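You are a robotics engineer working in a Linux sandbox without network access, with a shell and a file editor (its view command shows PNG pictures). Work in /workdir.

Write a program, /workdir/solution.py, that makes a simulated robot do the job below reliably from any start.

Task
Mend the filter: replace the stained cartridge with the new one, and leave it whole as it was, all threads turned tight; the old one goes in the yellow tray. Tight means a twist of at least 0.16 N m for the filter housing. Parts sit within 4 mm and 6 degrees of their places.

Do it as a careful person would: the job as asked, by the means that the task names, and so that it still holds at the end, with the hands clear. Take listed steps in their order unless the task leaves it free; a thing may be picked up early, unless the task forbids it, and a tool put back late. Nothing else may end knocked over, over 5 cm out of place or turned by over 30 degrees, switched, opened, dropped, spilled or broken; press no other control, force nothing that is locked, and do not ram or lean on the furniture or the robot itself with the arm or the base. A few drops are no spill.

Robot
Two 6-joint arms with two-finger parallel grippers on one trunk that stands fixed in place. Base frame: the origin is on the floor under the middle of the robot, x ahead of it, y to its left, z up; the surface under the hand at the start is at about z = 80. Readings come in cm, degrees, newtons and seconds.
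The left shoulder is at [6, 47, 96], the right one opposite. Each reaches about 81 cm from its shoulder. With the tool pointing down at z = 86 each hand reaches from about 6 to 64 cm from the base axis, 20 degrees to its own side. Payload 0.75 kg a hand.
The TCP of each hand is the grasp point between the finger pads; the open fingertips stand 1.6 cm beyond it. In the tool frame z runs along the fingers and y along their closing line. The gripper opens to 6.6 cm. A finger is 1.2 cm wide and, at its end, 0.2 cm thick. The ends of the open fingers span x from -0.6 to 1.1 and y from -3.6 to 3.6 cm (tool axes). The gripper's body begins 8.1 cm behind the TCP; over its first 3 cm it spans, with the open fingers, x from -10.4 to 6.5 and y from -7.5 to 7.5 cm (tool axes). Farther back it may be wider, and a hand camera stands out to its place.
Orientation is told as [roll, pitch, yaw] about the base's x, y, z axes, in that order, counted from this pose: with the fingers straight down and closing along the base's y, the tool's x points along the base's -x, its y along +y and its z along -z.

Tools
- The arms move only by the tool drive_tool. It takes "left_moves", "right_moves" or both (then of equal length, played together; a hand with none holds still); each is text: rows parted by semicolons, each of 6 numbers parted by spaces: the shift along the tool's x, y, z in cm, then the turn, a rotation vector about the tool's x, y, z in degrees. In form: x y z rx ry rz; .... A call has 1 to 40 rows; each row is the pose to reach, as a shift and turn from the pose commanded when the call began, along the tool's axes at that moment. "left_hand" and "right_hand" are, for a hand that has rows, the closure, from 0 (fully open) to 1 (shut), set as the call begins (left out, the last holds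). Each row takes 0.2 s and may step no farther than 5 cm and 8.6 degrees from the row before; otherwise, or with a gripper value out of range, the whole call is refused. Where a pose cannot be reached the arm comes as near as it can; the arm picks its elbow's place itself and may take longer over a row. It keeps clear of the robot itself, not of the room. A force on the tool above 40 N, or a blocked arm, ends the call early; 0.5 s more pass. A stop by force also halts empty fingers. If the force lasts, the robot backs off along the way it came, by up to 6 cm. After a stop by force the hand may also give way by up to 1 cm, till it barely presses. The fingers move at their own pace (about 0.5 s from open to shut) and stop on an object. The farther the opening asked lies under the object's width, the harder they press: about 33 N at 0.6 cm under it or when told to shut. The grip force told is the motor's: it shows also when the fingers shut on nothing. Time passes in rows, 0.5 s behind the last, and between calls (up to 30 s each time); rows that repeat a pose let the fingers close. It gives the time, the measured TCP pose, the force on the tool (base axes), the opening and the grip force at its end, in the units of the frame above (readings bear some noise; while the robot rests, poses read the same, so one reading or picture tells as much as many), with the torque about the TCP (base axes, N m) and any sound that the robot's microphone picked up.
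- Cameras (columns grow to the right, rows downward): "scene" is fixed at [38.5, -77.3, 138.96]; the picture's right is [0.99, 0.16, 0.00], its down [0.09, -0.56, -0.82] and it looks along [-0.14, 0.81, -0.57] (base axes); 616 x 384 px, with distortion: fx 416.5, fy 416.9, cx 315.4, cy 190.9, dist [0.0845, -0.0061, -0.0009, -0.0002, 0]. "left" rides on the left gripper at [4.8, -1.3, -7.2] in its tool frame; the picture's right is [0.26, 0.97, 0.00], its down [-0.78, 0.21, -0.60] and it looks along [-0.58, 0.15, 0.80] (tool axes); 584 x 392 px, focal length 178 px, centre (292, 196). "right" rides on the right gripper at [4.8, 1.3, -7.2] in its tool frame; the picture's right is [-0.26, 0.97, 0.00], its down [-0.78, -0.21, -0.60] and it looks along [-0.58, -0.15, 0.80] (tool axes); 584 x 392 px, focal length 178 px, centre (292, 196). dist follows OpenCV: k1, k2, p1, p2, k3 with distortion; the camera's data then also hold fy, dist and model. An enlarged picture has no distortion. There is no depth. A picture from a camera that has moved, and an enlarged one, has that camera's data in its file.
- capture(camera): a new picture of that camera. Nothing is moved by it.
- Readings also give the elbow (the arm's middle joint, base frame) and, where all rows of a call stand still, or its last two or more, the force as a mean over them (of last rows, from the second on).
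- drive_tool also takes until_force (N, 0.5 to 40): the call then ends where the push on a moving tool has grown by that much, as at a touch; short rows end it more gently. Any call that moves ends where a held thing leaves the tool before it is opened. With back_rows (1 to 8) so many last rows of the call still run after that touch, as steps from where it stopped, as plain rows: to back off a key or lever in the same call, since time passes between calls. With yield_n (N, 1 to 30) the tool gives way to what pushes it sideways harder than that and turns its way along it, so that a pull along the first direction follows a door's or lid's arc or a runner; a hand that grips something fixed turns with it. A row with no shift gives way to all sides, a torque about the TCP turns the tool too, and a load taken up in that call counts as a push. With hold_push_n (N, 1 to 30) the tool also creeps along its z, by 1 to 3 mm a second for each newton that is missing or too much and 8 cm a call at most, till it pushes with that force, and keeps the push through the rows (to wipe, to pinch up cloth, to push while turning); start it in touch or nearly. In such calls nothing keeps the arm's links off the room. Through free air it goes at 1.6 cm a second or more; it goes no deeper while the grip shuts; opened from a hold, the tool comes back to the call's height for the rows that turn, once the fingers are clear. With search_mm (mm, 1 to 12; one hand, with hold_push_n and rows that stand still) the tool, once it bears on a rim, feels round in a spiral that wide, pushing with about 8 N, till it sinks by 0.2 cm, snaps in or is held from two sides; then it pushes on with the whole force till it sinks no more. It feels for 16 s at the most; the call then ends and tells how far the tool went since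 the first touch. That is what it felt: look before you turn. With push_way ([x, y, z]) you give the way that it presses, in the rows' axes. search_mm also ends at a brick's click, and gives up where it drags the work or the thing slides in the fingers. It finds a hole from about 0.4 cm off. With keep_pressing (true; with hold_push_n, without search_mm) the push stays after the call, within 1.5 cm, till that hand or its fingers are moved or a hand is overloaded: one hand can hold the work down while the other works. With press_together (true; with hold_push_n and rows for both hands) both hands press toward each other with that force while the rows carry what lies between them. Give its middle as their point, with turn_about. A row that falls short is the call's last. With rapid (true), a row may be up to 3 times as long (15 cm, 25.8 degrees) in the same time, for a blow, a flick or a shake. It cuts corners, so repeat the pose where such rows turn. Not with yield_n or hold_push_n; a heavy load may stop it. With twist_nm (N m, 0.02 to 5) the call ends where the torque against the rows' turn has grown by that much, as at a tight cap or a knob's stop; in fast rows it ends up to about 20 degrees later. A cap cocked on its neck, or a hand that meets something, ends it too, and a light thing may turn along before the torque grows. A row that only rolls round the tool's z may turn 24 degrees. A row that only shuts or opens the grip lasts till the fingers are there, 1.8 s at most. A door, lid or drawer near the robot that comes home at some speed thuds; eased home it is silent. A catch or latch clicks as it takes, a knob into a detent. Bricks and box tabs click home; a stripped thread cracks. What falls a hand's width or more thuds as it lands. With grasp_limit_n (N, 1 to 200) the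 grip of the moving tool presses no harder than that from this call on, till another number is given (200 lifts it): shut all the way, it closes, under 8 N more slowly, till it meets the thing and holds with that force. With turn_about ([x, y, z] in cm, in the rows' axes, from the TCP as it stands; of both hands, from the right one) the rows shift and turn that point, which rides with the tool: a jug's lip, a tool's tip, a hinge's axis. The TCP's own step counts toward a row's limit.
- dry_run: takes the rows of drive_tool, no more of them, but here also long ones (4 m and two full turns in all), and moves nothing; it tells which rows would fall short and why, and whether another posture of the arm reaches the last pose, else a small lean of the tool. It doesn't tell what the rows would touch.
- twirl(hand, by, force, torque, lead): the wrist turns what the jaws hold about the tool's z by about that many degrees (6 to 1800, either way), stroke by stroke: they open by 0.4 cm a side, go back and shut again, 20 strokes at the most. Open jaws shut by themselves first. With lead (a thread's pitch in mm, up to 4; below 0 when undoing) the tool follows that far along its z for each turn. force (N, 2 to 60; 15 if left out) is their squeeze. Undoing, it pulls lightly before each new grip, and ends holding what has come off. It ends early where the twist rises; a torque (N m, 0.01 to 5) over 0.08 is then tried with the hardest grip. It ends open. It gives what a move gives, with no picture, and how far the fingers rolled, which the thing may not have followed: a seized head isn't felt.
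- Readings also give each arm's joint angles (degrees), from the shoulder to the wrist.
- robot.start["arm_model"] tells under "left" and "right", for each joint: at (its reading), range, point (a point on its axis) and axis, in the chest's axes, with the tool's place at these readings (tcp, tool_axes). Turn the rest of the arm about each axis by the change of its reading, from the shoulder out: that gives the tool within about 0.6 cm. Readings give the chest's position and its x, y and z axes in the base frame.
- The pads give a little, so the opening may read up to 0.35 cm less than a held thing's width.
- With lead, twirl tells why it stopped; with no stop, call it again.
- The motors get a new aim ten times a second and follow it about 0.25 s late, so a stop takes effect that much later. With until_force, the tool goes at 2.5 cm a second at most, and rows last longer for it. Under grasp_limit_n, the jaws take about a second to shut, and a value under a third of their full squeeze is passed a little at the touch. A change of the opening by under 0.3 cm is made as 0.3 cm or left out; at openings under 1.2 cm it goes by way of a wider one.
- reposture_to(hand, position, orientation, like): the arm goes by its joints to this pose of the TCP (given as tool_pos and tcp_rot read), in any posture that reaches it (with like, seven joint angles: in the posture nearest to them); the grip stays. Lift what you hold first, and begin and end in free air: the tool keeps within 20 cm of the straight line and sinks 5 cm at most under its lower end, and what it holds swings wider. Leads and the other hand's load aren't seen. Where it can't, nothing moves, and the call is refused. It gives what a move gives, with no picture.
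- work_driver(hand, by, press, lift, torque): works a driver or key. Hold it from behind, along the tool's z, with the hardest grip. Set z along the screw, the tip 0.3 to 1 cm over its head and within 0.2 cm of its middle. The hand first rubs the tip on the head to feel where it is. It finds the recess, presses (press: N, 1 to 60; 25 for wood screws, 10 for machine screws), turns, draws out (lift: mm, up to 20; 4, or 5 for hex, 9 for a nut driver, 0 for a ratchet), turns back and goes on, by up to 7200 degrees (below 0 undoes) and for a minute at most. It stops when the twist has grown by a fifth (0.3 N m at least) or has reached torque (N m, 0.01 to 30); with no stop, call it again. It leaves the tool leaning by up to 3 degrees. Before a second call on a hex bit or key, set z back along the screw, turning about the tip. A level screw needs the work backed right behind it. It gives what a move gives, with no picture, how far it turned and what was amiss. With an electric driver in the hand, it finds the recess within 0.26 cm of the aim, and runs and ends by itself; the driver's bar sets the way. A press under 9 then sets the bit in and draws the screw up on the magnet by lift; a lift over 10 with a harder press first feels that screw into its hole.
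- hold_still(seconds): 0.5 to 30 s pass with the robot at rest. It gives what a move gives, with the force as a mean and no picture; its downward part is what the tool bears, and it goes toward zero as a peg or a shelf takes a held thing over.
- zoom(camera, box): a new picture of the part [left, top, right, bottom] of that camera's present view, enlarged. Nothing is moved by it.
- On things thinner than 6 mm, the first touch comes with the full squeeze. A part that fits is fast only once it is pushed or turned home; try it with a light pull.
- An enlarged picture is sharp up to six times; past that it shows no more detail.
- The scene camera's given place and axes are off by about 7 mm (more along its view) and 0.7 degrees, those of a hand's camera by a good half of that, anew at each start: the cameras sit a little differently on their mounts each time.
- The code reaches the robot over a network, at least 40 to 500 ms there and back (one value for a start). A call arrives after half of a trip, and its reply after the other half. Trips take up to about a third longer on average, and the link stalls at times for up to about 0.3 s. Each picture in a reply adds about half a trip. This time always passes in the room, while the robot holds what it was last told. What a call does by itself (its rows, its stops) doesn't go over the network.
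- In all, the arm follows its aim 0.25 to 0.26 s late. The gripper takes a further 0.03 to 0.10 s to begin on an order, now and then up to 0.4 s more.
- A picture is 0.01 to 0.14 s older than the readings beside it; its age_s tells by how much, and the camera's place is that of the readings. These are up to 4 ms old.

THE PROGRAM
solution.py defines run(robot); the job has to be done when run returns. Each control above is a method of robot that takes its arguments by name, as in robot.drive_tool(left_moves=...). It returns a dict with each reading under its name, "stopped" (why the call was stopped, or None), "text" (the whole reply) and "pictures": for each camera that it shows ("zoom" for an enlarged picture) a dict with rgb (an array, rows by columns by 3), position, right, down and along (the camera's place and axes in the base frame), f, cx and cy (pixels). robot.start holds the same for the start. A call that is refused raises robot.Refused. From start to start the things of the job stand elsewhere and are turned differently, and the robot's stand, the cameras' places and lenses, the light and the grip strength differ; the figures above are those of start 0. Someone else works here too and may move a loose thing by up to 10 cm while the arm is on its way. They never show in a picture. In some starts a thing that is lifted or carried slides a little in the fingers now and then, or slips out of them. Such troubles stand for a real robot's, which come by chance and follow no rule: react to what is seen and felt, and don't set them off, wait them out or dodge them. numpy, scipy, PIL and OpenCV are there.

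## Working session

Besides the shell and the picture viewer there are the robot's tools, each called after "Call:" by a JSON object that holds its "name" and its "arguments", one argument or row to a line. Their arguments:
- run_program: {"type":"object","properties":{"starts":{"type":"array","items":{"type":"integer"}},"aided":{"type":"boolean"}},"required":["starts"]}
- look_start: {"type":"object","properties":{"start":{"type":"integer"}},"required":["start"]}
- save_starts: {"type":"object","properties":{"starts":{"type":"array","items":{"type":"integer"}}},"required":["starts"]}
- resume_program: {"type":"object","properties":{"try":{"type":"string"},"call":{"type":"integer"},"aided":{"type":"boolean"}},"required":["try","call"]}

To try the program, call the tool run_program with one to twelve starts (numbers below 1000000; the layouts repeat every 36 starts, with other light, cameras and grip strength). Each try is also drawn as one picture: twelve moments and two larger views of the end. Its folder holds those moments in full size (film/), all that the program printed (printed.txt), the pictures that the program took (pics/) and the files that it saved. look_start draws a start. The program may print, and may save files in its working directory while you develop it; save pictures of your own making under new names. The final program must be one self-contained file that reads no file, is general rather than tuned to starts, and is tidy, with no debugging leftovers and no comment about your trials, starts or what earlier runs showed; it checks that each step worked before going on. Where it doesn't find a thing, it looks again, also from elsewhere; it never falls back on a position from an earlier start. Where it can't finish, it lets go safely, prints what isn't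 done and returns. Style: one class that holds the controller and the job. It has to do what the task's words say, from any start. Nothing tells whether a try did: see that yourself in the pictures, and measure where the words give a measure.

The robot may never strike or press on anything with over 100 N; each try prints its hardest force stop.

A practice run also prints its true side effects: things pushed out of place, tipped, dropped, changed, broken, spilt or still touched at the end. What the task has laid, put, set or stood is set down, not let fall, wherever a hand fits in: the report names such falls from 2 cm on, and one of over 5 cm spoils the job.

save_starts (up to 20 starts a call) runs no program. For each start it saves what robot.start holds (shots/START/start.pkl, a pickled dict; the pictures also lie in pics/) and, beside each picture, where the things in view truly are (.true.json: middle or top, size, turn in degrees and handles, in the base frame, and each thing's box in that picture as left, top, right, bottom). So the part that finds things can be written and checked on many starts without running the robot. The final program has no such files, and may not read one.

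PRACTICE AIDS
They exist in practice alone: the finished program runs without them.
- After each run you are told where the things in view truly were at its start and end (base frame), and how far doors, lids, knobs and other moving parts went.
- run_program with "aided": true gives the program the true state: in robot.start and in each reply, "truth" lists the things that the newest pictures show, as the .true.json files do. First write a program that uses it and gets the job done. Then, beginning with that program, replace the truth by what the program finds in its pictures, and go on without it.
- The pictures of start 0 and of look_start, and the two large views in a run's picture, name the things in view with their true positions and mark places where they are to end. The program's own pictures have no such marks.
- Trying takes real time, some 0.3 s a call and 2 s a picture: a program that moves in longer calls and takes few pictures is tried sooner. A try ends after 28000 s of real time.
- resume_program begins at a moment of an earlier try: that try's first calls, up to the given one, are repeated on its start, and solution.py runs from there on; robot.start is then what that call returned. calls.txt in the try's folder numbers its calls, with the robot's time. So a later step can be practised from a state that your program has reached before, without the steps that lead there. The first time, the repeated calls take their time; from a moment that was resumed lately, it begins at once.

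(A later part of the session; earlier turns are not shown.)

Call:
{"name": "run_program", "arguments": {
  "starts": [1003,2018,3029,4044,5055,6066]
}}

```text
start 1003: the program ran to its end; ended at 883 s after 456 calls; force stops 0; side effects: none; picture: runs/040_start1003/film.png
truly, at the start (base frame, cm): cartridge middle [33.0, 15.6, 84.6], turned -20.0 degrees; filter housing middle [36.5, 0.0, 90.0], turned -90.0 degrees; stained cartridge middle [36.5, 0.0, 88.8], turned -90.0 degrees; scrap top [35.0, -22.5, 80.4], turned -88.0 degrees; yellow tray middle [35.0, -22.5, 81.1], turned -88.0 degrees; water filter base middle [36.5, -3.8, 87.0], turned -90.0 degrees; dial middle [55.0, 9.0, 84.8], turned to 0.0 degrees (shut 0.0, open 355.0); kitchen timer middle [55.0, 9.0, 81.7], turned -100.0 degrees; ginger root middle [53.5, 17.0, 81.1], turned -10.0 degrees; small sauce bowl middle [54.5, -2.0, 82.5], turned -120.0 degrees; pepper mill's head middle [65.0, 5.0, 94.7], turned to 0.0 degrees (shut 0.0, open 360.0); mug middle [54.0, -31.0, 84.7], turned -120.0 degrees; rice cooker heat dial middle [59.3, -13.8, 85.2], turned to 210.0 degrees (shut 210.0, open 0.0); small rice bowl middle [43.2, 39.0, 82.8], turned -100.0 degrees; pepper mill middle [65.0, 5.0, 86.1], turned -90.0 degrees; induction plate heat dial middle [56.4, 34.0, 83.7], turned to 210.0 degrees (shut 210.0, open 0.0)
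truly, at the end (base frame, cm): cartridge middle [36.5, 0.0, 88.8], turned -58.0 degrees; filter housing middle [36.5, 0.0, 90.0], turned 16.0 degrees; stained cartridge middle [35.2, -22.4, 85.0], turned -136.0 degrees; scrap top [35.0, -22.5, 80.4], turned -88.0 degrees; yellow tray middle [35.0, -22.5, 81.1], turned -88.0 degrees; water filter base middle [36.5, -3.8, 87.0], turned -90.0 degrees; small rice bowl middle [43.2, 39.0, 82.8], turned -100.0 degrees; dial middle [55.0, 9.0, 84.8], turned to 0.0 degrees (shut 0.0, open 355.0); ginger root middle [53.5, 17.0, 81.1], turned -10.0 degrees; mug middle [54.0, -31.0, 84.7], turned -120.0 degrees; kitchen timer middle [55.0, 9.0, 81.7], turned -100.0 degrees; rice cooker heat dial middle [59.3, -13.8, 85.2], turned to 210.0 degrees (shut 210.0, open 0.0); small sauce bowl middle [54.5, -2.0, 82.5], turned -120.0 degrees; induction plate heat dial middle [56.4, 34.0, 83.7], turned to 210.0 degrees (shut 210.0, open 0.0); striped tea towel middle [36.1, -49.7, 80.1], its own corners [[24.8, -36.2, 80.1], [24.4, -62.0, 80.1], [46.6, -62.7, 80.3], [47.1, -36.9, 80.1]], 100% lying open; pepper mill's head middle [65.0, 5.0, 94.7], turned to 0.0 degrees (shut 0.0, open 360.0)
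truly, parts that move: dial turns from 0 (shut) to 355 (open) degrees: 0 at the start, 0 to 0 on the way, 0 at the end; pepper mill's head turns from 0 (shut) to 360 (open) degrees: 0 at the start, 0 to 0 on the way, 0 at the end; rice cooker heat dial turns from 210 (shut) to 0 (open) degrees: 210 at the start, 210 to 210 on the way, 210 at the end; induction plate heat dial turns from 210 (shut) to 0 (open) degrees: 210 at the start, 210 to 210 on the way, 210 at the end; kettle switch turns from 0 (shut) to 14 (open) degrees: 0 at the start, 0 to 0 on the way, 0 at the end
The housing is down on its seat, tightened with about 0.60 N m.
The filter is mended.

start 2018: the program ran to its end; ended at 751 s after 395 calls; force stops 0; side effects: none; picture: runs/040_start2018/film.png
truly, at the start (base frame, cm): cartridge middle [33.5, 29.4, 84.6], turned -17.0 degrees; filter housing middle [36.5, 10.0, 90.0], turned -90.0 degrees; stained cartridge middle [36.5, 10.0, 88.8], turned -90.0 degrees; scrap top [35.0, -12.5, 80.4], turned -88.0 degrees; yellow tray middle [35.0, -12.5, 81.1], turned -88.0 degrees; water filter base middle [36.5, 6.2, 87.0], turned -90.0 degrees; mug middle [54.0, -21.0, 84.7], turned -120.0 degrees; rice cooker heat dial middle [59.3, -3.8, 85.2], turned to 210.0 degrees (shut 210.0, open 0.0); small sauce bowl middle [54.5, 8.0, 82.5], turned -120.0 degrees; dial middle [55.0, 19.0, 84.8], turned to 0.0 degrees (shut 0.0, open 355.0); striped tea towel middle [36.1, -39.7, 80.1], its own corners [[24.8, -26.2, 80.1], [24.4, -52.0, 80.1], [46.6, -52.7, 80.3], [47.1, -27.0, 80.1]], 100% lying open; kitchen timer middle [55.0, 19.0, 81.7], turned -100.0 degrees; pepper mill's head middle [65.0, 15.0, 94.7], turned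 to 0.0 degrees (shut 0.0, open 360.0); ginger root middle [53.5, 27.0, 81.1], turned -10.0 degrees; rice cooker lid middle [72.3, -5.2, 101.5], turned -96.0 degrees
truly, at the end (base frame, cm): cartridge middle [36.6, 10.0, 88.8], turned -18.0 degrees; filter housing middle [36.5, 10.0, 90.0], turned -25.0 degrees; stained cartridge middle [35.0, -12.7, 85.0], turned -123.0 degrees; scrap top [35.0, -12.5, 80.4], turned -88.0 degrees; yellow tray middle [35.0, -12.5, 81.1], turned -88.0 degrees; water filter base middle [36.5, 6.2, 87.0], turned -90.0 degrees; mug middle [54.0, -21.0, 84.7], turned -120.0 degrees; small rice bowl middle [43.2, 49.0, 82.8], turned -100.0 degrees; dial middle [55.0, 19.0, 84.8], turned to 0.0 degrees (shut 0.0, open 355.0); rice cooker heat dial middle [59.3, -3.8, 85.2], turned to 210.0 degrees (shut 210.0, open 0.0); ginger root middle [53.5, 27.0, 81.1], turned -10.0 degrees; small sauce bowl middle [54.5, 8.0, 82.5], turned -120.0 degrees; kitchen timer middle [55.0, 19.0, 81.7], turned -100.0 degrees; striped tea towel middle [36.1, -39.7, 80.1], its own corners [[24.8, -26.2, 80.1], [24.4, -52.0, 80.1], [46.6, -52.7, 80.3], [47.1, -27.0, 80.1]], 100% lying open; induction plate heat dial middle [56.4, 44.0, 83.7], turned to 210.0 degrees (shut 210.0, open 0.0); pepper mill's head middle [65.0, 15.0, 94.7], turned to 0.0 degrees (shut 0.0, open 360.0)
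truly, parts that move: rice cooker heat dial turns from 210 (shut) to 0 (open) degrees: 210 at the start, 210 to 210 on the way, 210 at the end; dial turns from 0 (shut) to 355 (open) degrees: 0 at the start, 0 to 0 on the way, 0 at the end; pepper mill's head turns from 0 (shut) to 360 (open) degrees: 0 at the start, 0 to 0 on the way, 0 at the end; induction plate heat dial turns from 210 (shut) to 0 (open) degrees: 210 at the start, 210 to 210 on the way, 210 at the end; kettle lid turns from 0 (shut) to 82 (open) degrees: -0 at the start, -0 to -0 on the way, -0 at the end; kettle switch turns from 0 (shut) to 14 (open) degrees: 0 at the start, 0 to 0 on the way, 0 at the end
The housing is down on its seat, tightened with about 0.57 N m.
The filter is mended.

start 3029: the program ran to its end; ended at 675 s after 418 calls; force stops 0; side effects: none; picture: runs/040_start3029/film.png
truly, at the start (base frame, cm): cartridge middle [32.4, 20.0, 84.6], turned 124.0 degrees; filter housing middle [36.5, 0.0, 90.0], turned -90.0 degrees; stained cartridge middle [36.5, 0.0, 88.8], turned -90.0 degrees; scrap top [35.0, -22.5, 80.4], turned -88.0 degrees; water filter base middle [36.5, -3.8, 87.0], turned -90.0 degrees; dial middle [55.0, 9.0, 84.8], turned to 0.0 degrees (shut 0.0, open 355.0); ginger root middle [53.5, 17.0, 81.1], turned -10.0 degrees; kitchen timer middle [55.0, 9.0, 81.7], turned -100.0 degrees; yellow tray middle [35.0, -22.5, 81.1], turned -88.0 degrees; pepper mill's head middle [65.0, 5.0, 94.7], turned to 0.0 degrees (shut 0.0, open 360.0); small sauce bowl middle [54.5, -2.0, 82.5], turned -120.0 degrees; small rice bowl middle [43.2, 39.0, 82.8], turned -100.0 degrees; pepper mill middle [65.0, 5.0, 86.1], turned -90.0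 degrees; induction plate heat dial middle [56.4, 34.0, 83.7], turned to 210.0 degrees (shut 210.0, open 0.0); rice cooker heat dial middle [59.3, -13.8, 85.2], turned to 210.0 degrees (shut 210.0, open 0.0); mug middle [54.0, -31.0, 84.7], turned -120.0 degrees
truly, at the end (base frame, cm): cartridge middle [36.5, -0.1, 88.8], turned 128.0 degrees; filter housing middle [36.5, 0.0, 90.0], turned -27.0 degrees; stained cartridge middle [35.2, -22.7, 85.0], turned -137.0 degrees; scrap top [35.0, -22.5, 80.4], turned -88.0 degrees; yellow tray middle [35.0, -22.5, 81.1], turned -88.0 degrees; water filter base middle [36.5, -3.8, 87.0], turned -90.0 degrees; small rice bowl middle [43.2, 39.0, 82.8], turned -100.0 degrees; dial middle [55.0, 9.0, 84.8], turned to 0.0 degrees (shut 0.0, open 355.0); ginger root middle [53.5, 17.0, 81.1], turned -10.0 degrees; mug middle [54.0, -31.0, 84.7], turned -120.0 degrees; kitchen timer middle [55.0, 9.0, 81.7], turned -100.0 degrees; rice cooker heat dial middle [59.3, -13.8, 85.2], turned to 210.0 degrees (shut 210.0, open 0.0); small sauce bowl middle [54.5, -2.0, 82.5], turned -120.0 degrees; induction plate heat dial middle [56.4, 34.0, 83.7], turned to 210.0 degrees (shut 210.0, open 0.0); striped tea towel middle [36.1, -49.7, 80.1], its own corners [[24.8, -36.2, 80.1], [24.4, -62.0, 80.1], [46.6, -62.7, 80.3], [47.1, -37.0, 80.1]], 100% lying open; pepper mill's head middle [65.0, 5.0, 94.7], turned to 0.0 degrees (shut 0.0, open 360.0)
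truly, parts that move: dial turns from 0 (shut) to 355 (open) degrees: 0 at the start, 0 to 0 on the way, 0 at the end; pepper mill's head turns from 0 (shut) to 360 (open) degrees: 0 at the start, 0 to 0 on the way, 0 at the end; induction plate heat dial turns from 210 (shut) to 0 (open) degrees: 210 at the start, 210 to 210 on the way, 210 at the end; rice cooker heat dial turns from 210 (shut) to 0 (open) degrees: 210 at the start, 210 to 210 on the way, 210 at the end; kettle switch turns from 0 (shut) to 14 (open) degrees: 0 at the start, 0 to 0 on the way, 0 at the end
The housing is down on its seat, tightened with about 0.45 N m.
The filter is mended.

start 4044: the program ran to its end; ended at 679 s after 408 calls; force stops 0; side effects: none; picture: runs/040_start4044/film.png
truly, at the start (base frame, cm): cartridge middle [44.1, 27.5, 84.6], turned -12.0 degrees; filter housing middle [41.5, 10.0, 90.0], turned -90.0 degrees; stained cartridge middle [41.5, 10.0, 88.8], turned -90.0 degrees; scrap top [40.0, -12.5, 80.4], turned -88.0 degrees; water filter base middle [41.5, 6.2, 87.0], turned -90.0 degrees; yellow tray middle [40.0, -12.5, 81.1], turned -88.0 degrees; dial middle [60.0, 19.0, 84.8], turned to 0.0 degrees (shut 0.0, open 355.0); ginger root middle [58.5, 27.0, 81.1], turned -10.0 degrees; kitchen timer middle [60.0, 19.0, 81.7], turned -100.0 degrees; small rice bowl middle [48.2, 49.0, 82.8], turned -100.0 degrees; pepper mill's head middle [70.0, 15.0, 94.7], turned to 0.0 degrees (shut 0.0, open 360.0); small sauce bowl middle [59.5, 8.0, 82.5], turned -120.0 degrees; induction plate heat dial middle [61.4, 44.0, 83.7], turned to 210.0 degrees (shut 210.0, open 0.0); pepper mill middle [70.0, 15.0, 86.1], turned -90.0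 degrees; mug middle [59.0, -21.0, 84.7], turned -120.0 degrees; rice cooker heat dial middle [64.3, -3.8, 85.2], turned to 210.0 degrees (shut 210.0, open 0.0)
truly, at the end (base frame, cm): cartridge middle [41.5, 10.0, 88.8], turned -59.0 degrees; filter housing middle [41.5, 10.0, 90.0], turned -15.0 degrees; stained cartridge middle [40.2, -12.8, 85.0], turned -15.0 degrees; scrap top [40.0, -12.5, 80.4], turned -88.0 degrees; yellow tray middle [40.0, -12.5, 81.1], turned -88.0 degrees; water filter base middle [41.5, 6.2, 87.0], turned -90.0 degrees; mug middle [59.0, -21.0, 84.7], turned -120.0 degrees; dial middle [60.0, 19.0, 84.8], turned to 0.0 degrees (shut 0.0, open 355.0); small rice bowl middle [48.2, 49.0, 82.8], turned -100.0 degrees; rice cooker heat dial middle [64.3, -3.8, 85.2], turned to 210.0 degrees (shut 210.0, open 0.0); small sauce bowl middle [59.5, 8.0, 82.5], turned -120.0 degrees; ginger root middle [58.5, 27.0, 81.1], turned -10.0 degrees; kitchen timer middle [60.0, 19.0, 81.7], turned -100.0 degrees; striped tea towel middle [41.1, -39.7, 80.1], its own corners [[29.8, -26.2, 80.1], [29.4, -52.0, 80.1], [51.6, -52.7, 80.3], [52.1, -27.0, 80.1]], 100% lying open; induction plate heat dial middle [61.4, 44.0, 83.7], turned to 210.0 degrees (shut 210.0, open 0.0); pepper mill's head middle [70.0, 15.0, 94.7], turned to 0.0 degrees (shut 0.0, open 360.0)
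truly, parts that move: dial turns from 0 (shut) to 355 (open) degrees: 0 at the start, 0 to 0 on the way, 0 at the end; pepper mill's head turns from 0 (shut) to 360 (open) degrees: 0 at the start, 0 to 0 on the way, 0 at the end; induction plate heat dial turns from 210 (shut) to 0 (open) degrees: 210 at the start, 210 to 210 on the way, 210 at the end; rice cooker heat dial turns from 210 (shut) to 0 (open) degrees: 210 at the start, 210 to 210 on the way, 210 at the end; kettle lid turns from 0 (shut) to 82 (open) degrees: -0 at the start, -0 to -0 on the way, -0 at the end; kettle switch turns from 0 (shut) to 14 (open) degrees: 0 at the start, 0 to 0 on the way, 0 at the end
The housing is down on its seat, tightened with about 0.50 N m.
The filter is mended.

start 5055: the program ran to its end; ended at 843 s after 455 calls; force stops 0; side effects: none; picture: runs/040_start5055/film.png
truly, at the start (base frame, cm): cartridge middle [35.7, 13.9, 84.6], turned -46.0 degrees; filter housing middle [36.5, 0.0, 90.0], turned -90.0 degrees; stained cartridge middle [36.5, 0.0, 88.8], turned -90.0 degrees; scrap top [35.0, -22.5, 80.4], turned -88.0 degrees; yellow tray middle [35.0, -22.5, 81.1], turned -88.0 degrees; water filter base middle [36.5, -3.8, 87.0], turned -90.0 degrees; rice cooker heat dial middle [59.3, -13.8, 85.2], turned to 210.0 degrees (shut 210.0, open 0.0); dial middle [55.0, 9.0, 84.8], turned to 0.0 degrees (shut 0.0, open 355.0); mug middle [54.0, -31.0, 84.7], turned -120.0 degrees; small sauce bowl middle [54.5, -2.0, 82.5], turned -120.0 degrees; kitchen timer middle [55.0, 9.0, 81.7], turned -100.0 degrees; ginger root middle [53.5, 17.0, 81.1], turned -10.0 degrees; pepper mill's head middle [65.0, 5.0, 94.7], turned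 to 0.0 degrees (shut 0.0, open 360.0); small rice bowl middle [43.2, 39.0, 82.8], turned -100.0 degrees; rice cooker lid middle [72.3, -15.1, 101.5], turned -96.0 degrees; pepper mill middle [65.0, 5.0, 86.1], turned -90.0 degrees
truly, at the end (base frame, cm): cartridge middle [36.5, 0.1, 88.8], turned -85.0 degrees; filter housing middle [36.5, 0.1, 90.0], turned 38.0 degrees; stained cartridge middle [35.2, -22.3, 85.0], turned -137.0 degrees; scrap top [35.0, -22.5, 80.4], turned -88.0 degrees; yellow tray middle [35.0, -22.5, 81.1], turned -88.0 degrees; water filter base middle [36.5, -3.8, 87.0], turned -90.0 degrees; small rice bowl middle [43.2, 39.0, 82.8], turned -100.0 degrees; dial middle [55.0, 9.0, 84.8], turned to 0.0 degrees (shut 0.0, open 355.0); ginger root middle [53.5, 17.0, 81.1], turned -10.0 degrees; mug middle [54.0, -31.0, 84.7], turned -120.0 degrees; kitchen timer middle [55.0, 9.0, 81.7], turned -100.0 degrees; rice cooker heat dial middle [59.3, -13.8, 85.2], turned to 210.0 degrees (shut 210.0, open 0.0); small sauce bowl middle [54.5, -2.0, 82.5], turned -120.0 degrees; induction plate heat dial middle [56.4, 34.0, 83.7], turned to 210.0 degrees (shut 210.0, open 0.0); striped tea towel middle [36.1, -49.7, 80.1], its own corners [[24.8, -36.2, 80.1], [24.4, -62.0, 80.1], [46.6, -62.7, 80.3], [47.1, -36.9, 80.1]], 100% lying open; pepper mill's head middle [65.0, 5.0, 94.7], turned to 0.0 degrees (shut 0.0, open 360.0)
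truly, parts that move: rice cooker heat dial turns from 210 (shut) to 0 (open) degrees: 210 at the start, 210 to 210 on the way, 210 at the end; dial turns from 0 (shut) to 355 (open) degrees: 0 at the start, 0 to 0 on the way, 0 at the end; pepper mill's head turns from 0 (shut) to 360 (open) degrees: 0 at the start, 0 to 0 on the way, 0 at the end; induction plate heat dial turns from 210 (shut) to 0 (open) degrees: 210 at the start, 210 to 210 on the way, 210 at the end; kettle switch turns from 0 (shut) to 14 (open) degrees: 0 at the start, 0 to 0 on the way, 0 at the end
The housing is down on its seat, tightened with about 0.70 N m.
The filter is mended.

start 6066: the program ran to its end; ended at 674 s after 373 calls; force stops 0; side effects: none; picture: runs/040_start6066/film.png
truly, at the start (base frame, cm): cartridge middle [32.5, -0.1, 84.6], turned 98.0 degrees; filter housing middle [36.5, -10.0, 90.0], turned -90.0 degrees; stained cartridge middle [36.5, -10.0, 88.8], turned -90.0 degrees; scrap top [35.0, -32.5, 80.4], turned -88.0 degrees; water filter base middle [36.5, -13.8, 87.0], turned -90.0 degrees; dial middle [55.0, -1.0, 84.8], turned to 0.0 degrees (shut 0.0, open 355.0); kitchen timer middle [55.0, -1.0, 81.7], turned -100.0 degrees; ginger root middle [53.5, 7.0, 81.1], turned -10.0 degrees; small sauce bowl middle [54.5, -12.0, 82.5], turned -120.0 degrees; yellow tray middle [35.0, -32.5, 81.1], turned -88.0 degrees; pepper mill's head middle [65.0, -5.0, 94.7], turned to 0.0 degrees (shut 0.0, open 360.0); small rice bowl middle [43.2, 29.0, 82.8], turned -100.0 degrees; pepper mill middle [65.0, -5.0, 86.1], turned -90.0 degrees; induction plate heat dial middle [56.4, 24.0, 83.7], turned to 210.0 degrees (shut 210.0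, open 0.0); rice cooker heat dial middle [59.3, -23.8, 85.2], turned to 210.0 degrees (shut 210.0, open 0.0); mug middle [54.0, -41.0, 84.7], turned -120.0 degrees
truly, at the end (base frame, cm): cartridge middle [36.5, -10.0, 88.8], turned 88.0 degrees; filter housing middle [36.5, -10.0, 90.0], turned -10.0 degrees; stained cartridge middle [35.0, -32.5, 85.0], turned -144.0 degrees; scrap top [35.0, -32.5, 80.4], turned -88.0 degrees; yellow tray middle [35.0, -32.5, 81.1], turned -88.0 degrees; water filter base middle [36.5, -13.8, 87.0], turned -90.0 degrees; small rice bowl middle [43.2, 29.0, 82.8], turned -100.0 degrees; ginger root middle [53.5, 7.0, 81.1], turned -10.0 degrees; dial middle [55.0, -1.0, 84.8], turned to 0.0 degrees (shut 0.0, open 355.0); kitchen timer middle [55.0, -1.0, 81.7], turned -100.0 degrees; induction plate heat dial middle [56.4, 24.0, 83.7], turned to 210.0 degrees (shut 210.0, open 0.0); mug middle [54.0, -41.0, 84.7], turned -120.0 degrees; small sauce bowl middle [54.5, -12.0, 82.5], turned -120.0 degrees; rice cooker heat dial middle [59.3, -23.8, 85.2], turned to 210.0 degrees (shut 210.0, open 0.0); pepper mill's head middle [65.0, -5.0, 94.7], turned to 0.0 degrees (shut 0.0, open 360.0); striped tea towel middle [36.1, -59.7, 80.1], its own corners [[24.8, -46.2, 80.1], [24.4, -72.0, 80.1], [46.6, -72.7, 80.3], [47.1, -47.0, 80.1]], 100% lying open
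truly, parts that move: dial turns from 0 (shut) to 355 (open) degrees: 0 at the start, 0 to 0 on the way, 0 at the end; pepper mill's head turns from 0 (shut) to 360 (open) degrees: 0 at the start, 0 to 0 on the way, 0 at the end; induction plate heat dial turns from 210 (shut) to 0 (open) degrees: 210 at the start, 210 to 210 on the way, 210 at the end; rice cooker heat dial turns from 210 (shut) to 0 (open) degrees: 210 at the start, 210 to 210 on the way, 210 at the end; kettle lid turns from 0 (shut) to 82 (open) degrees: -0 at the start, -0 to -0 on the way, -0 at the end; kettle switch turns from 0 (shut) to 14 (open) degrees: 0 at the start, 0 to 0 on the way, 0 at the end; right pan cupboard door turns from 0 (shut) to 108 (open) degrees: 0 at the start, 0 to 0 on the way, 0 at the end
The housing is down on its seat, tightened with about 0.53 N m.
The filter is mended.
```

Call:
{"name": "run_program", "arguments": {
  "starts": [7203,14404,21607,28808,36011,43214]
}}

```text
start 7203: the program ran to its end; ended at 706 s after 377 calls; force stops 0; side effects: none; picture: runs/041_start7203/film.png
truly, at the start (base frame, cm): cartridge middle [38.3, 29.8, 84.6], turned -128.0 degrees; filter housing middle [36.5, 10.0, 90.0], turned -90.0 degrees; stained cartridge middle [36.5, 10.0, 88.8], turned -90.0 degrees; scrap top [35.0, -12.5, 80.4], turned -88.0 degrees; small rice bowl middle [43.2, 49.0, 82.8], turned -100.0 degrees; induction plate heat dial middle [56.4, 44.0, 83.7], turned to 210.0 degrees (shut 210.0, open 0.0); yellow tray middle [35.0, -12.5, 81.1], turned -88.0 degrees; water filter base middle [36.5, 6.2, 87.0], turned -90.0 degrees; ginger root middle [53.5, 27.0, 81.1], turned -10.0 degrees; dial middle [55.0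, 19.0, 84.8], turned to 0.0 degrees (shut 0.0, open 355.0); kitchen timer middle [55.0, 19.0, 81.7], turned -100.0 degrees; pepper mill's head middle [65.0, 15.0, 94.7], turned to 0.0 degrees (shut 0.0, open 360.0); pepper mill middle [65.0, 15.0, 86.1], turned -90.0 degrees; small sauce bowl middle [54.5, 8.0, 82.5], turned -120.0 degrees; rice cooker heat dial middle [59.3, -3.8, 85.2], turned to 210.0 degrees (shut 210.0, open 0.0); mug middle [54.0, -21.0, 84.7], turned -120.0 degrees
truly, at the end (base frame, cm): cartridge middle [36.5, 10.0, 88.8], turned 139.0 degrees; filter housing middle [36.5, 10.0, 90.0], turned -7.0 degrees; stained cartridge middle [35.2, -12.6, 85.0], turned -138.0 degrees; scrap top [35.0, -12.5, 80.4], turned -88.0 degrees; yellow tray middle [35.0, -12.5, 81.1], turned -88.0 degrees; water filter base middle [36.5, 6.2, 87.0], turned -90.0 degrees; mug middle [54.0, -21.0, 84.7], turned -120.0 degrees; small rice bowl middle [43.2, 49.0, 82.8], turned -100.0 degrees; dial middle [55.0, 19.0, 84.8], turned to 0.0 degrees (shut 0.0, open 355.0); rice cooker heat dial middle [59.3, -3.8, 85.2], turned to 210.0 degrees (shut 210.0, open 0.0); ginger root middle [53.5, 27.0, 81.1], turned -10.0 degrees; small sauce bowl middle [54.5, 8.0, 82.5], turned -120.0 degrees; kitchen timer middle [55.0, 19.0, 81.7], turned -100.0 degrees; striped tea towel middle [36.1, -39.7, 80.1], its own corners [[24.8, -26.2, 80.1], [24.4, -52.0, 80.1], [46.6, -52.7, 80.3], [47.1, -27.0, 80.1]], 100% lying open; induction plate heat dial middle [56.4, 44.0, 83.7], turned to 210.0 degrees (shut 210.0, open 0.0); pepper mill's head middle [65.0, 15.0, 94.7], turned to 0.0 degrees (shut 0.0, open 360.0)
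truly, parts that move: induction plate heat dial turns from 210 (shut) to 0 (open) degrees: 210 at the start, 210 to 210 on the way, 210 at the end; dial turns from 0 (shut) to 355 (open) degrees: 0 at the start, 0 to 0 on the way, 0 at the end; pepper mill's head turns from 0 (shut) to 360 (open) degrees: 0 at the start, 0 to 0 on the way, 0 at the end; rice cooker heat dial turns from 210 (shut) to 0 (open) degrees: 210 at the start, 210 to 210 on the way, 210 at the end; kettle lid turns from 0 (shut) to 82 (open) degrees: -0 at the start, -0 to -0 on the way, -0 at the end; kettle switch turns from 0 (shut) to 14 (open) degrees: 0 at the start, 0 to 0 on the way, 0 at the end
The housing is down on its seat, tightened with about 0.57 N m.
The filter is mended.

start 14404: the program ran to its end; ended at 442 s after 265 calls; force stops 0; side effects: none; picture: runs/041_start14404/film.png
truly, at the start (base frame, cm): cartridge middle [41.1, 7.5, 84.6], turned -52.0 degrees; filter housing middle [36.5, -5.0, 90.0], turned -90.0 degrees; stained cartridge middle [36.5, -5.0, 88.8], turned -90.0 degrees; scrap top [35.0, -27.5, 80.4], turned -88.0 degrees; yellow tray middle [35.0, -27.5, 81.1], turned -88.0 degrees; water filter base middle [36.5, -8.8, 87.0], turned -90.0 degrees; rice cooker heat dial middle [59.3, -18.8, 85.2], turned to 210.0 degrees (shut 210.0, open 0.0); mug middle [54.0, -36.0, 84.7], turned -120.0 degrees; small sauce bowl middle [54.5, -7.0, 82.5], turned -120.0 degrees; rice cooker lid middle [72.3, -20.2, 101.5], turned -96.0 degrees; pepper mill's head middle [65.0, 0.0, 94.7], turned to 0.0 degrees (shut 0.0, open 360.0); dial middle [55.0, 4.0, 84.8], turned to 0.0 degrees (shut 0.0, open 355.0); kitchen timer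 middle [55.0, 4.0, 81.7], turned -100.0 degrees; small rice bowl middle [43.2, 34.0, 82.8], turned -100.0 degrees; rice cooker middle [72.3, -20.2, 89.5], turned -96.0 degrees; pepper mill middle [65.0, 0.0, 86.1], turned -90.0 degrees
truly, at the end (base frame, cm): filter housing middle [47.6, -24.5, 87.0], turned 0.0 degrees; stained cartridge middle [35.1, -27.4, 85.0], turned -140.0 degrees; scrap top [35.0, -27.5, 80.4], turned -88.0 degrees; yellow tray middle [35.0, -27.5, 81.1], turned -88.0 degrees; water filter base middle [36.5, -8.8, 87.0], turned -90.0 degrees; small rice bowl middle [43.2, 34.0, 82.8], turned -100.0 degrees; dial middle [55.0, 4.0, 84.8], turned to 0.0 degrees (shut 0.0, open 355.0); ginger root middle [53.5, 12.0, 81.1], turned -10.0 degrees; kitchen timer middle [55.0, 4.0, 81.7], turned -100.0 degrees; mug middle [54.0, -36.0, 84.7], turned -120.0 degrees; small sauce bowl middle [54.5, -7.0, 82.5], turned -120.0 degrees; rice cooker heat dial middle [59.3, -18.8, 85.2], turned to 210.0 degrees (shut 210.0, open 0.0); induction plate heat dial middle [56.4, 29.0, 83.7], turned to 210.0 degrees (shut 210.0, open 0.0); striped tea towel middle [36.1, -54.7, 80.1], its own corners [[24.8, -41.2, 80.1], [24.4, -67.0, 80.1], [46.6, -67.7, 80.3], [47.1, -42.0, 80.1]], 100% lying open; pepper mill's head middle [65.0, 0.0, 94.7], turned to 0.0 degrees (shut 0.0, open 360.0); pepper mill middle [65.0, 0.0, 86.1], turned -90.0 degrees
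truly, parts that move: rice cooker heat dial turns from 210 (shut) to 0 (open) degrees: 210 at the start, 210 to 210 on the way, 210 at the end; pepper mill's head turns from 0 (shut) to 360 (open) degrees: 0 at the start, 0 to 0 on the way, 0 at the end; dial turns from 0 (shut) to 355 (open) degrees: 0 at the start, 0 to 0 on the way, 0 at the end; induction plate heat dial turns from 210 (shut) to 0 (open) degrees: 210 at the start, 210 to 210 on the way, 210 at the end; kettle lid turns from 0 (shut) to 82 (open) degrees: -0 at the start, -0 to -0 on the way, -0 at the end; kettle switch turns from 0 (shut) to 14 (open) degrees: 0 at the start, 0 to 0 on the way, 0 at the end
Trying again: stopped in row 6 (left hand): the held thing left the tool; the commanded pose is now the measured one.
Stopped: the new cartridge is nowhere to be seen. Not done: fit the new cartridge; put the housing back; screw the housing tight.

start 21607: the program ran to its end; ended at 805 s after 445 calls; force stops 0; side effects: none; picture: runs/041_start21607/film.png
truly, at the start (base frame, cm): cartridge middle [41.1, 20.2, 84.6], turned 24.0 degrees; filter housing middle [36.5, 0.0, 90.0], turned -90.0 degrees; stained cartridge middle [36.5, 0.0, 88.8], turned -90.0 degrees; scrap top [35.0, -22.5, 80.4], turned -88.0 degrees; yellow tray middle [35.0, -22.5, 81.1], turned -88.0 degrees; water filter base middle [36.5, -3.8, 87.0], turned -90.0 degrees; dial middle [55.0, 9.0, 84.8], turned to 0.0 degrees (shut 0.0, open 355.0); mug middle [54.0, -31.0, 84.7], turned -120.0 degrees; rice cooker heat dial middle [59.3, -13.8, 85.2], turned to 210.0 degrees (shut 210.0, open 0.0); small sauce bowl middle [54.5, -2.0, 82.5], turned -120.0 degrees; kitchen timer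 middle [55.0, 9.0, 81.7], turned -100.0 degrees; ginger root middle [53.5, 17.0, 81.1], turned -10.0 degrees; pepper mill's head middle [65.0, 5.0, 94.7], turned to 0.0 degrees (shut 0.0, open 360.0); small rice bowl middle [43.2, 39.0, 82.8], turned -100.0 degrees; rice cooker lid middle [72.3, -15.2, 101.5], turned -96.0 degrees; striped tea towel middle [36.1, -49.7, 80.1], its own corners [[24.8, -36.2, 80.1], [24.4, -62.0, 80.1], [46.6, -62.7, 80.3], [47.1, -37.0, 80.1]], 100% lying open
truly, at the end (base frame, cm): cartridge middle [36.5, -0.1, 88.8], turned -66.0 degrees; filter housing middle [36.5, 0.0, 90.0], turned 15.0 degrees; stained cartridge middle [35.2, -22.3, 85.0], turned -137.0 degrees; scrap top [35.0, -22.5, 80.4], turned -88.0 degrees; yellow tray middle [35.0, -22.5, 81.1], turned -88.0 degrees; water filter base middle [36.5, -3.8, 87.0], turned -90.0 degrees; small rice bowl middle [43.2, 39.0, 82.8], turned -100.0 degrees; dial middle [55.0, 9.0, 84.8], turned to 0.0 degrees (shut 0.0, open 355.0); ginger root middle [53.5, 17.0, 81.1], turned -10.0 degrees; kitchen timer middle [55.0, 9.0, 81.7], turned -100.0 degrees; mug middle [54.0, -31.0, 84.7], turned -120.0 degrees; rice cooker heat dial middle [59.3, -13.8, 85.2], turned to 210.0 degrees (shut 210.0, open 0.0); small sauce bowl middle [54.5, -2.0, 82.5], turned -120.0 degrees; induction plate heat dial middle [56.4, 34.0, 83.7], turned to 210.0 degrees (shut 210.0, open 0.0); striped tea towel middle [36.1, -49.7, 80.1], its own corners [[24.8, -36.2, 80.1], [24.4, -62.0, 80.1], [46.6, -62.7, 80.3], [47.1, -37.0, 80.1]], 100% lying open; pepper mill's head middle [65.0, 5.0, 94.7], turned to 0.0 degrees (shut 0.0, open 360.0)
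truly, parts that move: dial turns from 0 (shut) to 355 (open) degrees: 0 at the start, 0 to 0 on the way, 0 at the end; rice cooker heat dial turns from 210 (shut) to 0 (open) degrees: 210 at the start, 210 to 210 on the way, 210 at the end; pepper mill's head turns from 0 (shut) to 360 (open) degrees: 0 at the start, 0 to 0 on the way, 0 at the end; induction plate heat dial turns from 210 (shut) to 0 (open) degrees: 210 at the start, 210 to 210 on the way, 210 at the end; kettle switch turns from 0 (shut) to 14 (open) degrees: 0 at the start, 0 to 0 on the way, 0 at the end
The housing is down on its seat, tightened with about 0.46 N m.
The filter is mended.

start 28808: the program ran to its end; ended at 638 s after 399 calls; force stops 0; side effects: none; picture: runs/041_start28808/film.png
truly, at the start (base frame, cm): cartridge middle [37.0, 15.5, 84.6], turned 83.0 degrees; filter housing middle [41.5, 5.0, 90.0], turned -90.0 degrees; stained cartridge middle [41.5, 5.0, 88.8], turned -90.0 degrees; scrap top [40.0, -17.5, 80.4], turned -88.0 degrees; water filter base middle [41.5, 1.2, 87.0], turned -90.0 degrees; yellow tray middle [40.0, -17.5, 81.1], turned -88.0 degrees; dial middle [60.0, 14.0, 84.8], turned to 0.0 degrees (shut 0.0, open 355.0); ginger root middle [58.5, 22.0, 81.1], turned -10.0 degrees; kitchen timer middle [60.0, 14.0, 81.7], turned -100.0 degrees; small sauce bowl middle [59.5, 3.0, 82.5], turned -120.0 degrees; small rice bowl middle [48.2, 44.0, 82.8], turned -100.0 degrees; pepper mill's head middle [70.0, 10.0, 94.7], turned to 0.0 degrees (shut 0.0, open 360.0); mug middle [59.0, -26.0, 84.7], turned -120.0 degrees; induction plate heat dial middle [61.4, 39.0, 83.7], turned to 210.0 degrees (shut 210.0, open 0.0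); pepper mill middle [70.0, 10.0, 86.1], turned -90.0 degrees; rice cooker heat dial middle [64.3, -8.8, 85.2], turned to 210.0 degrees (shut 210.0, open 0.0)
truly, at the end (base frame, cm): cartridge middle [41.6, 5.0, 88.8], turned 63.0 degrees; filter housing middle [41.5, 5.0, 90.0], turned -11.0 degrees; stained cartridge middle [39.5, -17.0, 85.0], turned -124.0 degrees; scrap top [40.0, -17.5, 80.4], turned -88.0 degrees; yellow tray middle [40.0, -17.5, 81.1], turned -88.0 degrees; water filter base middle [41.5, 1.2, 87.0], turned -90.0 degrees; mug middle [59.0, -26.0, 84.7], turned -120.0 degrees; small rice bowl middle [48.2, 44.0, 82.8], turned -100.0 degrees; dial middle [60.0, 14.0, 84.8], turned to 0.0 degrees (shut 0.0, open 355.0); ginger root middle [58.5, 22.0, 81.1], turned -10.0 degrees; rice cooker heat dial middle [64.3, -8.8, 85.2], turned to 210.0 degrees (shut 210.0, open 0.0); small sauce bowl middle [59.5, 3.0, 82.5], turned -120.0 degrees; kitchen timer middle [60.0, 14.0, 81.7], turned -100.0 degrees; striped tea towel middle [41.1, -44.7, 80.1], its own corners [[29.8, -31.2, 80.1], [29.4, -57.0, 80.1], [51.6, -57.7, 80.3], [52.1, -31.9, 80.1]], 100% lying open; pepper mill's head middle [70.0, 10.0, 94.7], turned to 0.0 degrees (shut 0.0, open 360.0)
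truly, parts that move: dial turns from 0 (shut) to 355 (open) degrees: 0 at the start, 0 to 0 on the way, 0 at the end; pepper mill's head turns from 0 (shut) to 360 (open) degrees: 0 at the start, 0 to 0 on the way, 0 at the end; induction plate heat dial turns from 210 (shut) to 0 (open) degrees: 210 at the start, 210 to 210 on the way, 210 at the end; rice cooker heat dial turns from 210 (shut) to 0 (open) degrees: 210 at the start, 210 to 210 on the way, 210 at the end; kettle switch turns from 0 (shut) to 14 (open) degrees: 0 at the start, 0 to 0 on the way, 0 at the end; kettle lid turns from 0 (shut) to 82 (open) degrees: -0 at the start, -0 to -0 on the way, -0 at the end
The housing is down on its seat, tightened with about 0.45 N m.
The filter is mended.

start 36011: the program ran to its end; ended at 757 s after 398 calls; force stops 0; side effects: none; picture: runs/041_start36011/film.png
truly, at the start (base frame, cm): cartridge middle [43.6, 9.5, 84.6], turned 94.0 degrees; filter housing middle [36.5, -5.0, 90.0], turned -90.0 degrees; stained cartridge middle [36.5, -5.0, 88.8], turned -90.0 degrees; scrap top [35.0, -27.5, 80.4], turned -88.0 degrees; water filter base middle [36.5, -8.8, 87.0], turned -90.0 degrees; yellow tray middle [35.0, -27.5, 81.1], turned -88.0 degrees; dial middle [55.0, 4.0, 84.8], turned to 0.0 degrees (shut 0.0, open 355.0); kitchen timer middle [55.0, 4.0, 81.7], turned -100.0 degrees; ginger root middle [53.5, 12.0, 81.1], turned -10.0 degrees; small sauce bowl middle [54.5, -7.0, 82.5], turned -120.0 degrees; rice cooker heat dial middle [59.3, -18.8, 85.2], turned to 210.0 degrees (shut 210.0, open 0.0); mug middle [54.0, -36.0, 84.7], turned -120.0 degrees; pepper mill's head middle [65.0, 0.0, 94.7], turned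 to 0.0 degrees (shut 0.0, open 360.0); small rice bowl middle [43.2, 34.0, 82.8], turned -100.0 degrees; pepper mill middle [65.0, 0.0, 86.1], turned -90.0 degrees; induction plate heat dial middle [56.4, 29.0, 83.7], turned to 210.0 degrees (shut 210.0, open 0.0)
truly, at the end (base frame, cm): cartridge middle [36.4, -5.0, 88.8], turned 80.0 degrees; filter housing middle [36.4, -5.0, 90.0], turned -28.0 degrees; stained cartridge middle [35.3, -27.4, 85.0], turned -139.0 degrees; scrap top [35.0, -27.5, 80.4], turned -88.0 degrees; yellow tray middle [35.0, -27.5, 81.1], turned -88.0 degrees; water filter base middle [36.4, -8.8, 87.0], turned -89.0 degrees; small rice bowl middle [43.2, 34.0, 82.8], turned -100.0 degrees; dial middle [55.0, 4.0, 84.8], turned to 0.0 degrees (shut 0.0, open 355.0); ginger root middle [53.5, 12.0, 81.1], turned -10.0 degrees; kitchen timer middle [55.0, 4.0, 81.7], turned -100.0 degrees; mug middle [54.0, -36.0, 84.7], turned -120.0 degrees; rice cooker heat dial middle [59.3, -18.8, 85.2], turned to 210.0 degrees (shut 210.0, open 0.0); induction plate heat dial middle [56.4, 29.0, 83.7], turned to 210.0 degrees (shut 210.0, open 0.0); small sauce bowl middle [54.5, -7.0, 82.5], turned -120.0 degrees; striped tea towel middle [36.1, -54.7, 80.1], its own corners [[24.8, -41.2, 80.1], [24.4, -67.0, 80.1], [46.6, -67.7, 80.3], [47.1, -42.0, 80.1]], 100% lying open; pepper mill's head middle [65.0, 0.0, 94.7], turned to 0.0 degrees (shut 0.0, open 360.0)
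truly, parts that move: dial turns from 0 (shut) to 355 (open) degrees: 0 at the start, 0 to 0 on the way, 0 at the end; rice cooker heat dial turns from 210 (shut) to 0 (open) degrees: 210 at the start, 210 to 210 on the way, 210 at the end; pepper mill's head turns from 0 (shut) to 360 (open) degrees: 0 at the start, 0 to 0 on the way, 0 at the end; induction plate heat dial turns from 210 (shut) to 0 (open) degrees: 210 at the start, 210 to 210 on the way, 210 at the end; kettle lid turns from 0 (shut) to 82 (open) degrees: -0 at the start, -0 to -0 on the way, -0 at the end; kettle switch turns from 0 (shut) to 14 (open) degrees: 0 at the start, 0 to 0 on the way, 0 at the end
The housing is down on its seat, tightened with about 0.50 N m.
The filter is mended.

start 43214: the program ran to its end; ended at 638 s after 396 calls; force stops 0; side effects: none; picture: runs/041_start43214/film.png
truly, at the start (base frame, cm): cartridge middle [47.1, 10.0, 84.6], turned -87.0 degrees; filter housing middle [41.5, -5.0, 90.0], turned -90.0 degrees; stained cartridge middle [41.5, -5.0, 88.8], turned -90.0 degrees; scrap top [40.0, -27.5, 80.4], turned -88.0 degrees; yellow tray middle [40.0, -27.5, 81.1], turned -88.0 degrees; water filter base middle [41.5, -8.8, 87.0], turned -90.0 degrees; mug middle [59.0, -36.0, 84.7], turned -120.0 degrees; rice cooker heat dial middle [64.3, -18.8, 85.2], turned to 210.0 degrees (shut 210.0, open 0.0); small sauce bowl middle [59.5, -7.0, 82.5], turned -120.0 degrees; dial middle [60.0, 4.0, 84.8], turned to 0.0 degrees (shut 0.0, open 355.0); ginger root middle [58.5, 12.0, 81.1], turned -10.0 degrees; pepper mill's head middle [70.0, 0.0, 94.7], turned to 0.0 degrees (shut 0.0, open 360.0); kitchen timer middle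 [60.0, 4.0, 81.7], turned -100.0 degrees; rice cooker lid middle [77.3, -20.1, 101.5], turned -96.0 degrees; striped tea towel middle [41.1, -54.7, 80.1], its own corners [[29.8, -41.2, 80.1], [29.4, -67.0, 80.1], [51.6, -67.7, 80.3], [52.1, -41.9, 80.1]], 100% lying open; small rice bowl middle [48.2, 34.0, 82.8], turned -100.0 degrees
truly, at the end (base frame, cm): cartridge middle [41.1, -5.0, 88.8], turned -98.0 degrees; filter housing middle [41.0, -5.0, 90.0], turned -8.0 degrees; stained cartridge middle [40.5, -27.4, 85.0], turned -140.0 degrees; scrap top [40.0, -27.5, 80.4], turned -88.0 degrees; yellow tray middle [40.0, -27.5, 81.1], turned -88.0 degrees; water filter base middle [41.2, -8.8, 87.0], turned -87.0 degrees; small rice bowl middle [48.2, 34.0, 82.8], turned -100.0 degrees; dial middle [60.0, 4.0, 84.8], turned to 0.0 degrees (shut 0.0, open 355.0); ginger root middle [58.5, 12.0, 81.1], turned -10.0 degrees; kitchen timer middle [60.0, 4.0, 81.7], turned -100.0 degrees; mug middle [59.0, -36.0, 84.7], turned -120.0 degrees; small sauce bowl middle [59.5, -7.0, 82.5], turned -120.0 degrees; rice cooker heat dial middle [64.3, -18.8, 85.2], turned to 210.0 degrees (shut 210.0, open 0.0); induction plate heat dial middle [61.4, 29.0, 83.7], turned to 210.0 degrees (shut 210.0, open 0.0); pepper mill's head middle [70.0, 0.0, 94.7], turned to 0.0 degrees (shut 0.0, open 360.0); striped tea towel middle [41.1, -54.7, 80.1], its own corners [[29.8, -41.2, 80.1], [29.4, -67.0, 80.1], [51.6, -67.7, 80.3], [52.1, -41.9, 80.1]], 100% lying open
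truly, parts that move: rice cooker heat dial turns from 210 (shut) to 0 (open) degrees: 210 at the start, 210 to 210 on the way, 210 at the end; dial turns from 0 (shut) to 355 (open) degrees: 0 at the start, 0 to 0 on the way, 0 at the end; pepper mill's head turns from 0 (shut) to 360 (open) degrees: 0 at the start, 0 to 0 on the way, 0 at the end; induction plate heat dial turns from 210 (shut) to 0 (open) degrees: 210 at the start, 210 to 210 on the way, 210 at the end; kettle lid turns from 0 (shut) to 82 (open) degrees: -0 at the start, -0 to -0 on the way, -0 at the end; kettle switch turns from 0 (shut) to 14 (open) degrees: 0 at the start, 0 to 0 on the way, 0 at the end
The housing is down on its seat, tightened with about 0.54 N m.
The filter is mended.
```

```bash
cd /workdir && ls runs | tail -20 && ls runs/041_start14404 && cat runs/041_start14404/printed.txt && tail -40 runs/041_start14404/calls.txt && cmp solution.py old/solution_040.py && echo same
```

```text
038_start17
038_start9
039_start201
039_start242
039_start283
039_start324
039_start365
039_start406
040_start1003
040_start2018
040_start3029
040_start4044
040_start5055
040_start6066
041_start14404
041_start21607
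041_start28808
041_start36011
041_start43214
041_start7203
calls.txt
film
film.png
pics
printed.txt
solution.py
Trying again: stopped in row 6 (left hand): the held thing left the tool; the commanded pose is now the measured one.
Stopped: the new cartridge is nowhere to be seen. Not done: fit the new cartridge; put the housing back; screw the housing tight.
226 388.8 s drive_tool
227 390.9 s drive_tool
228 392.2 s drive_tool
229 393.5 s drive_tool
230 393.7 s zoom
231 393.9 s capture
232 394.5 s zoom
233 394.8 s zoom
234 395.0 s zoom
235 395.3 s capture
236 395.8 s capture
237 402.3 s drive_tool
238 402.4 s zoom
239 402.7 s capture
240 403.2 s zoom
241 403.5 s zoom
242 403.7 s zoom
243 404.0 s capture
244 404.5 s capture
245 411.1 s drive_tool
246 414.1 s drive_tool
247 414.3 s zoom
248 414.6 s capture
249 415.1 s zoom
250 415.3 s capture
251 416.1 s zoom
252 416.4 s zoom
253 416.6 s capture
254 417.1 s capture
255 425.0 s drive_tool
256 429.7 s drive_tool
257 429.9 s zoom
258 430.2 s capture
259 430.8 s capture
260 431.7 s zoom
261 431.9 s zoom
262 432.2 s capture
263 432.8 s capture
264 439.4 s drive_tool
265 442.2 s drive_tool
same
```

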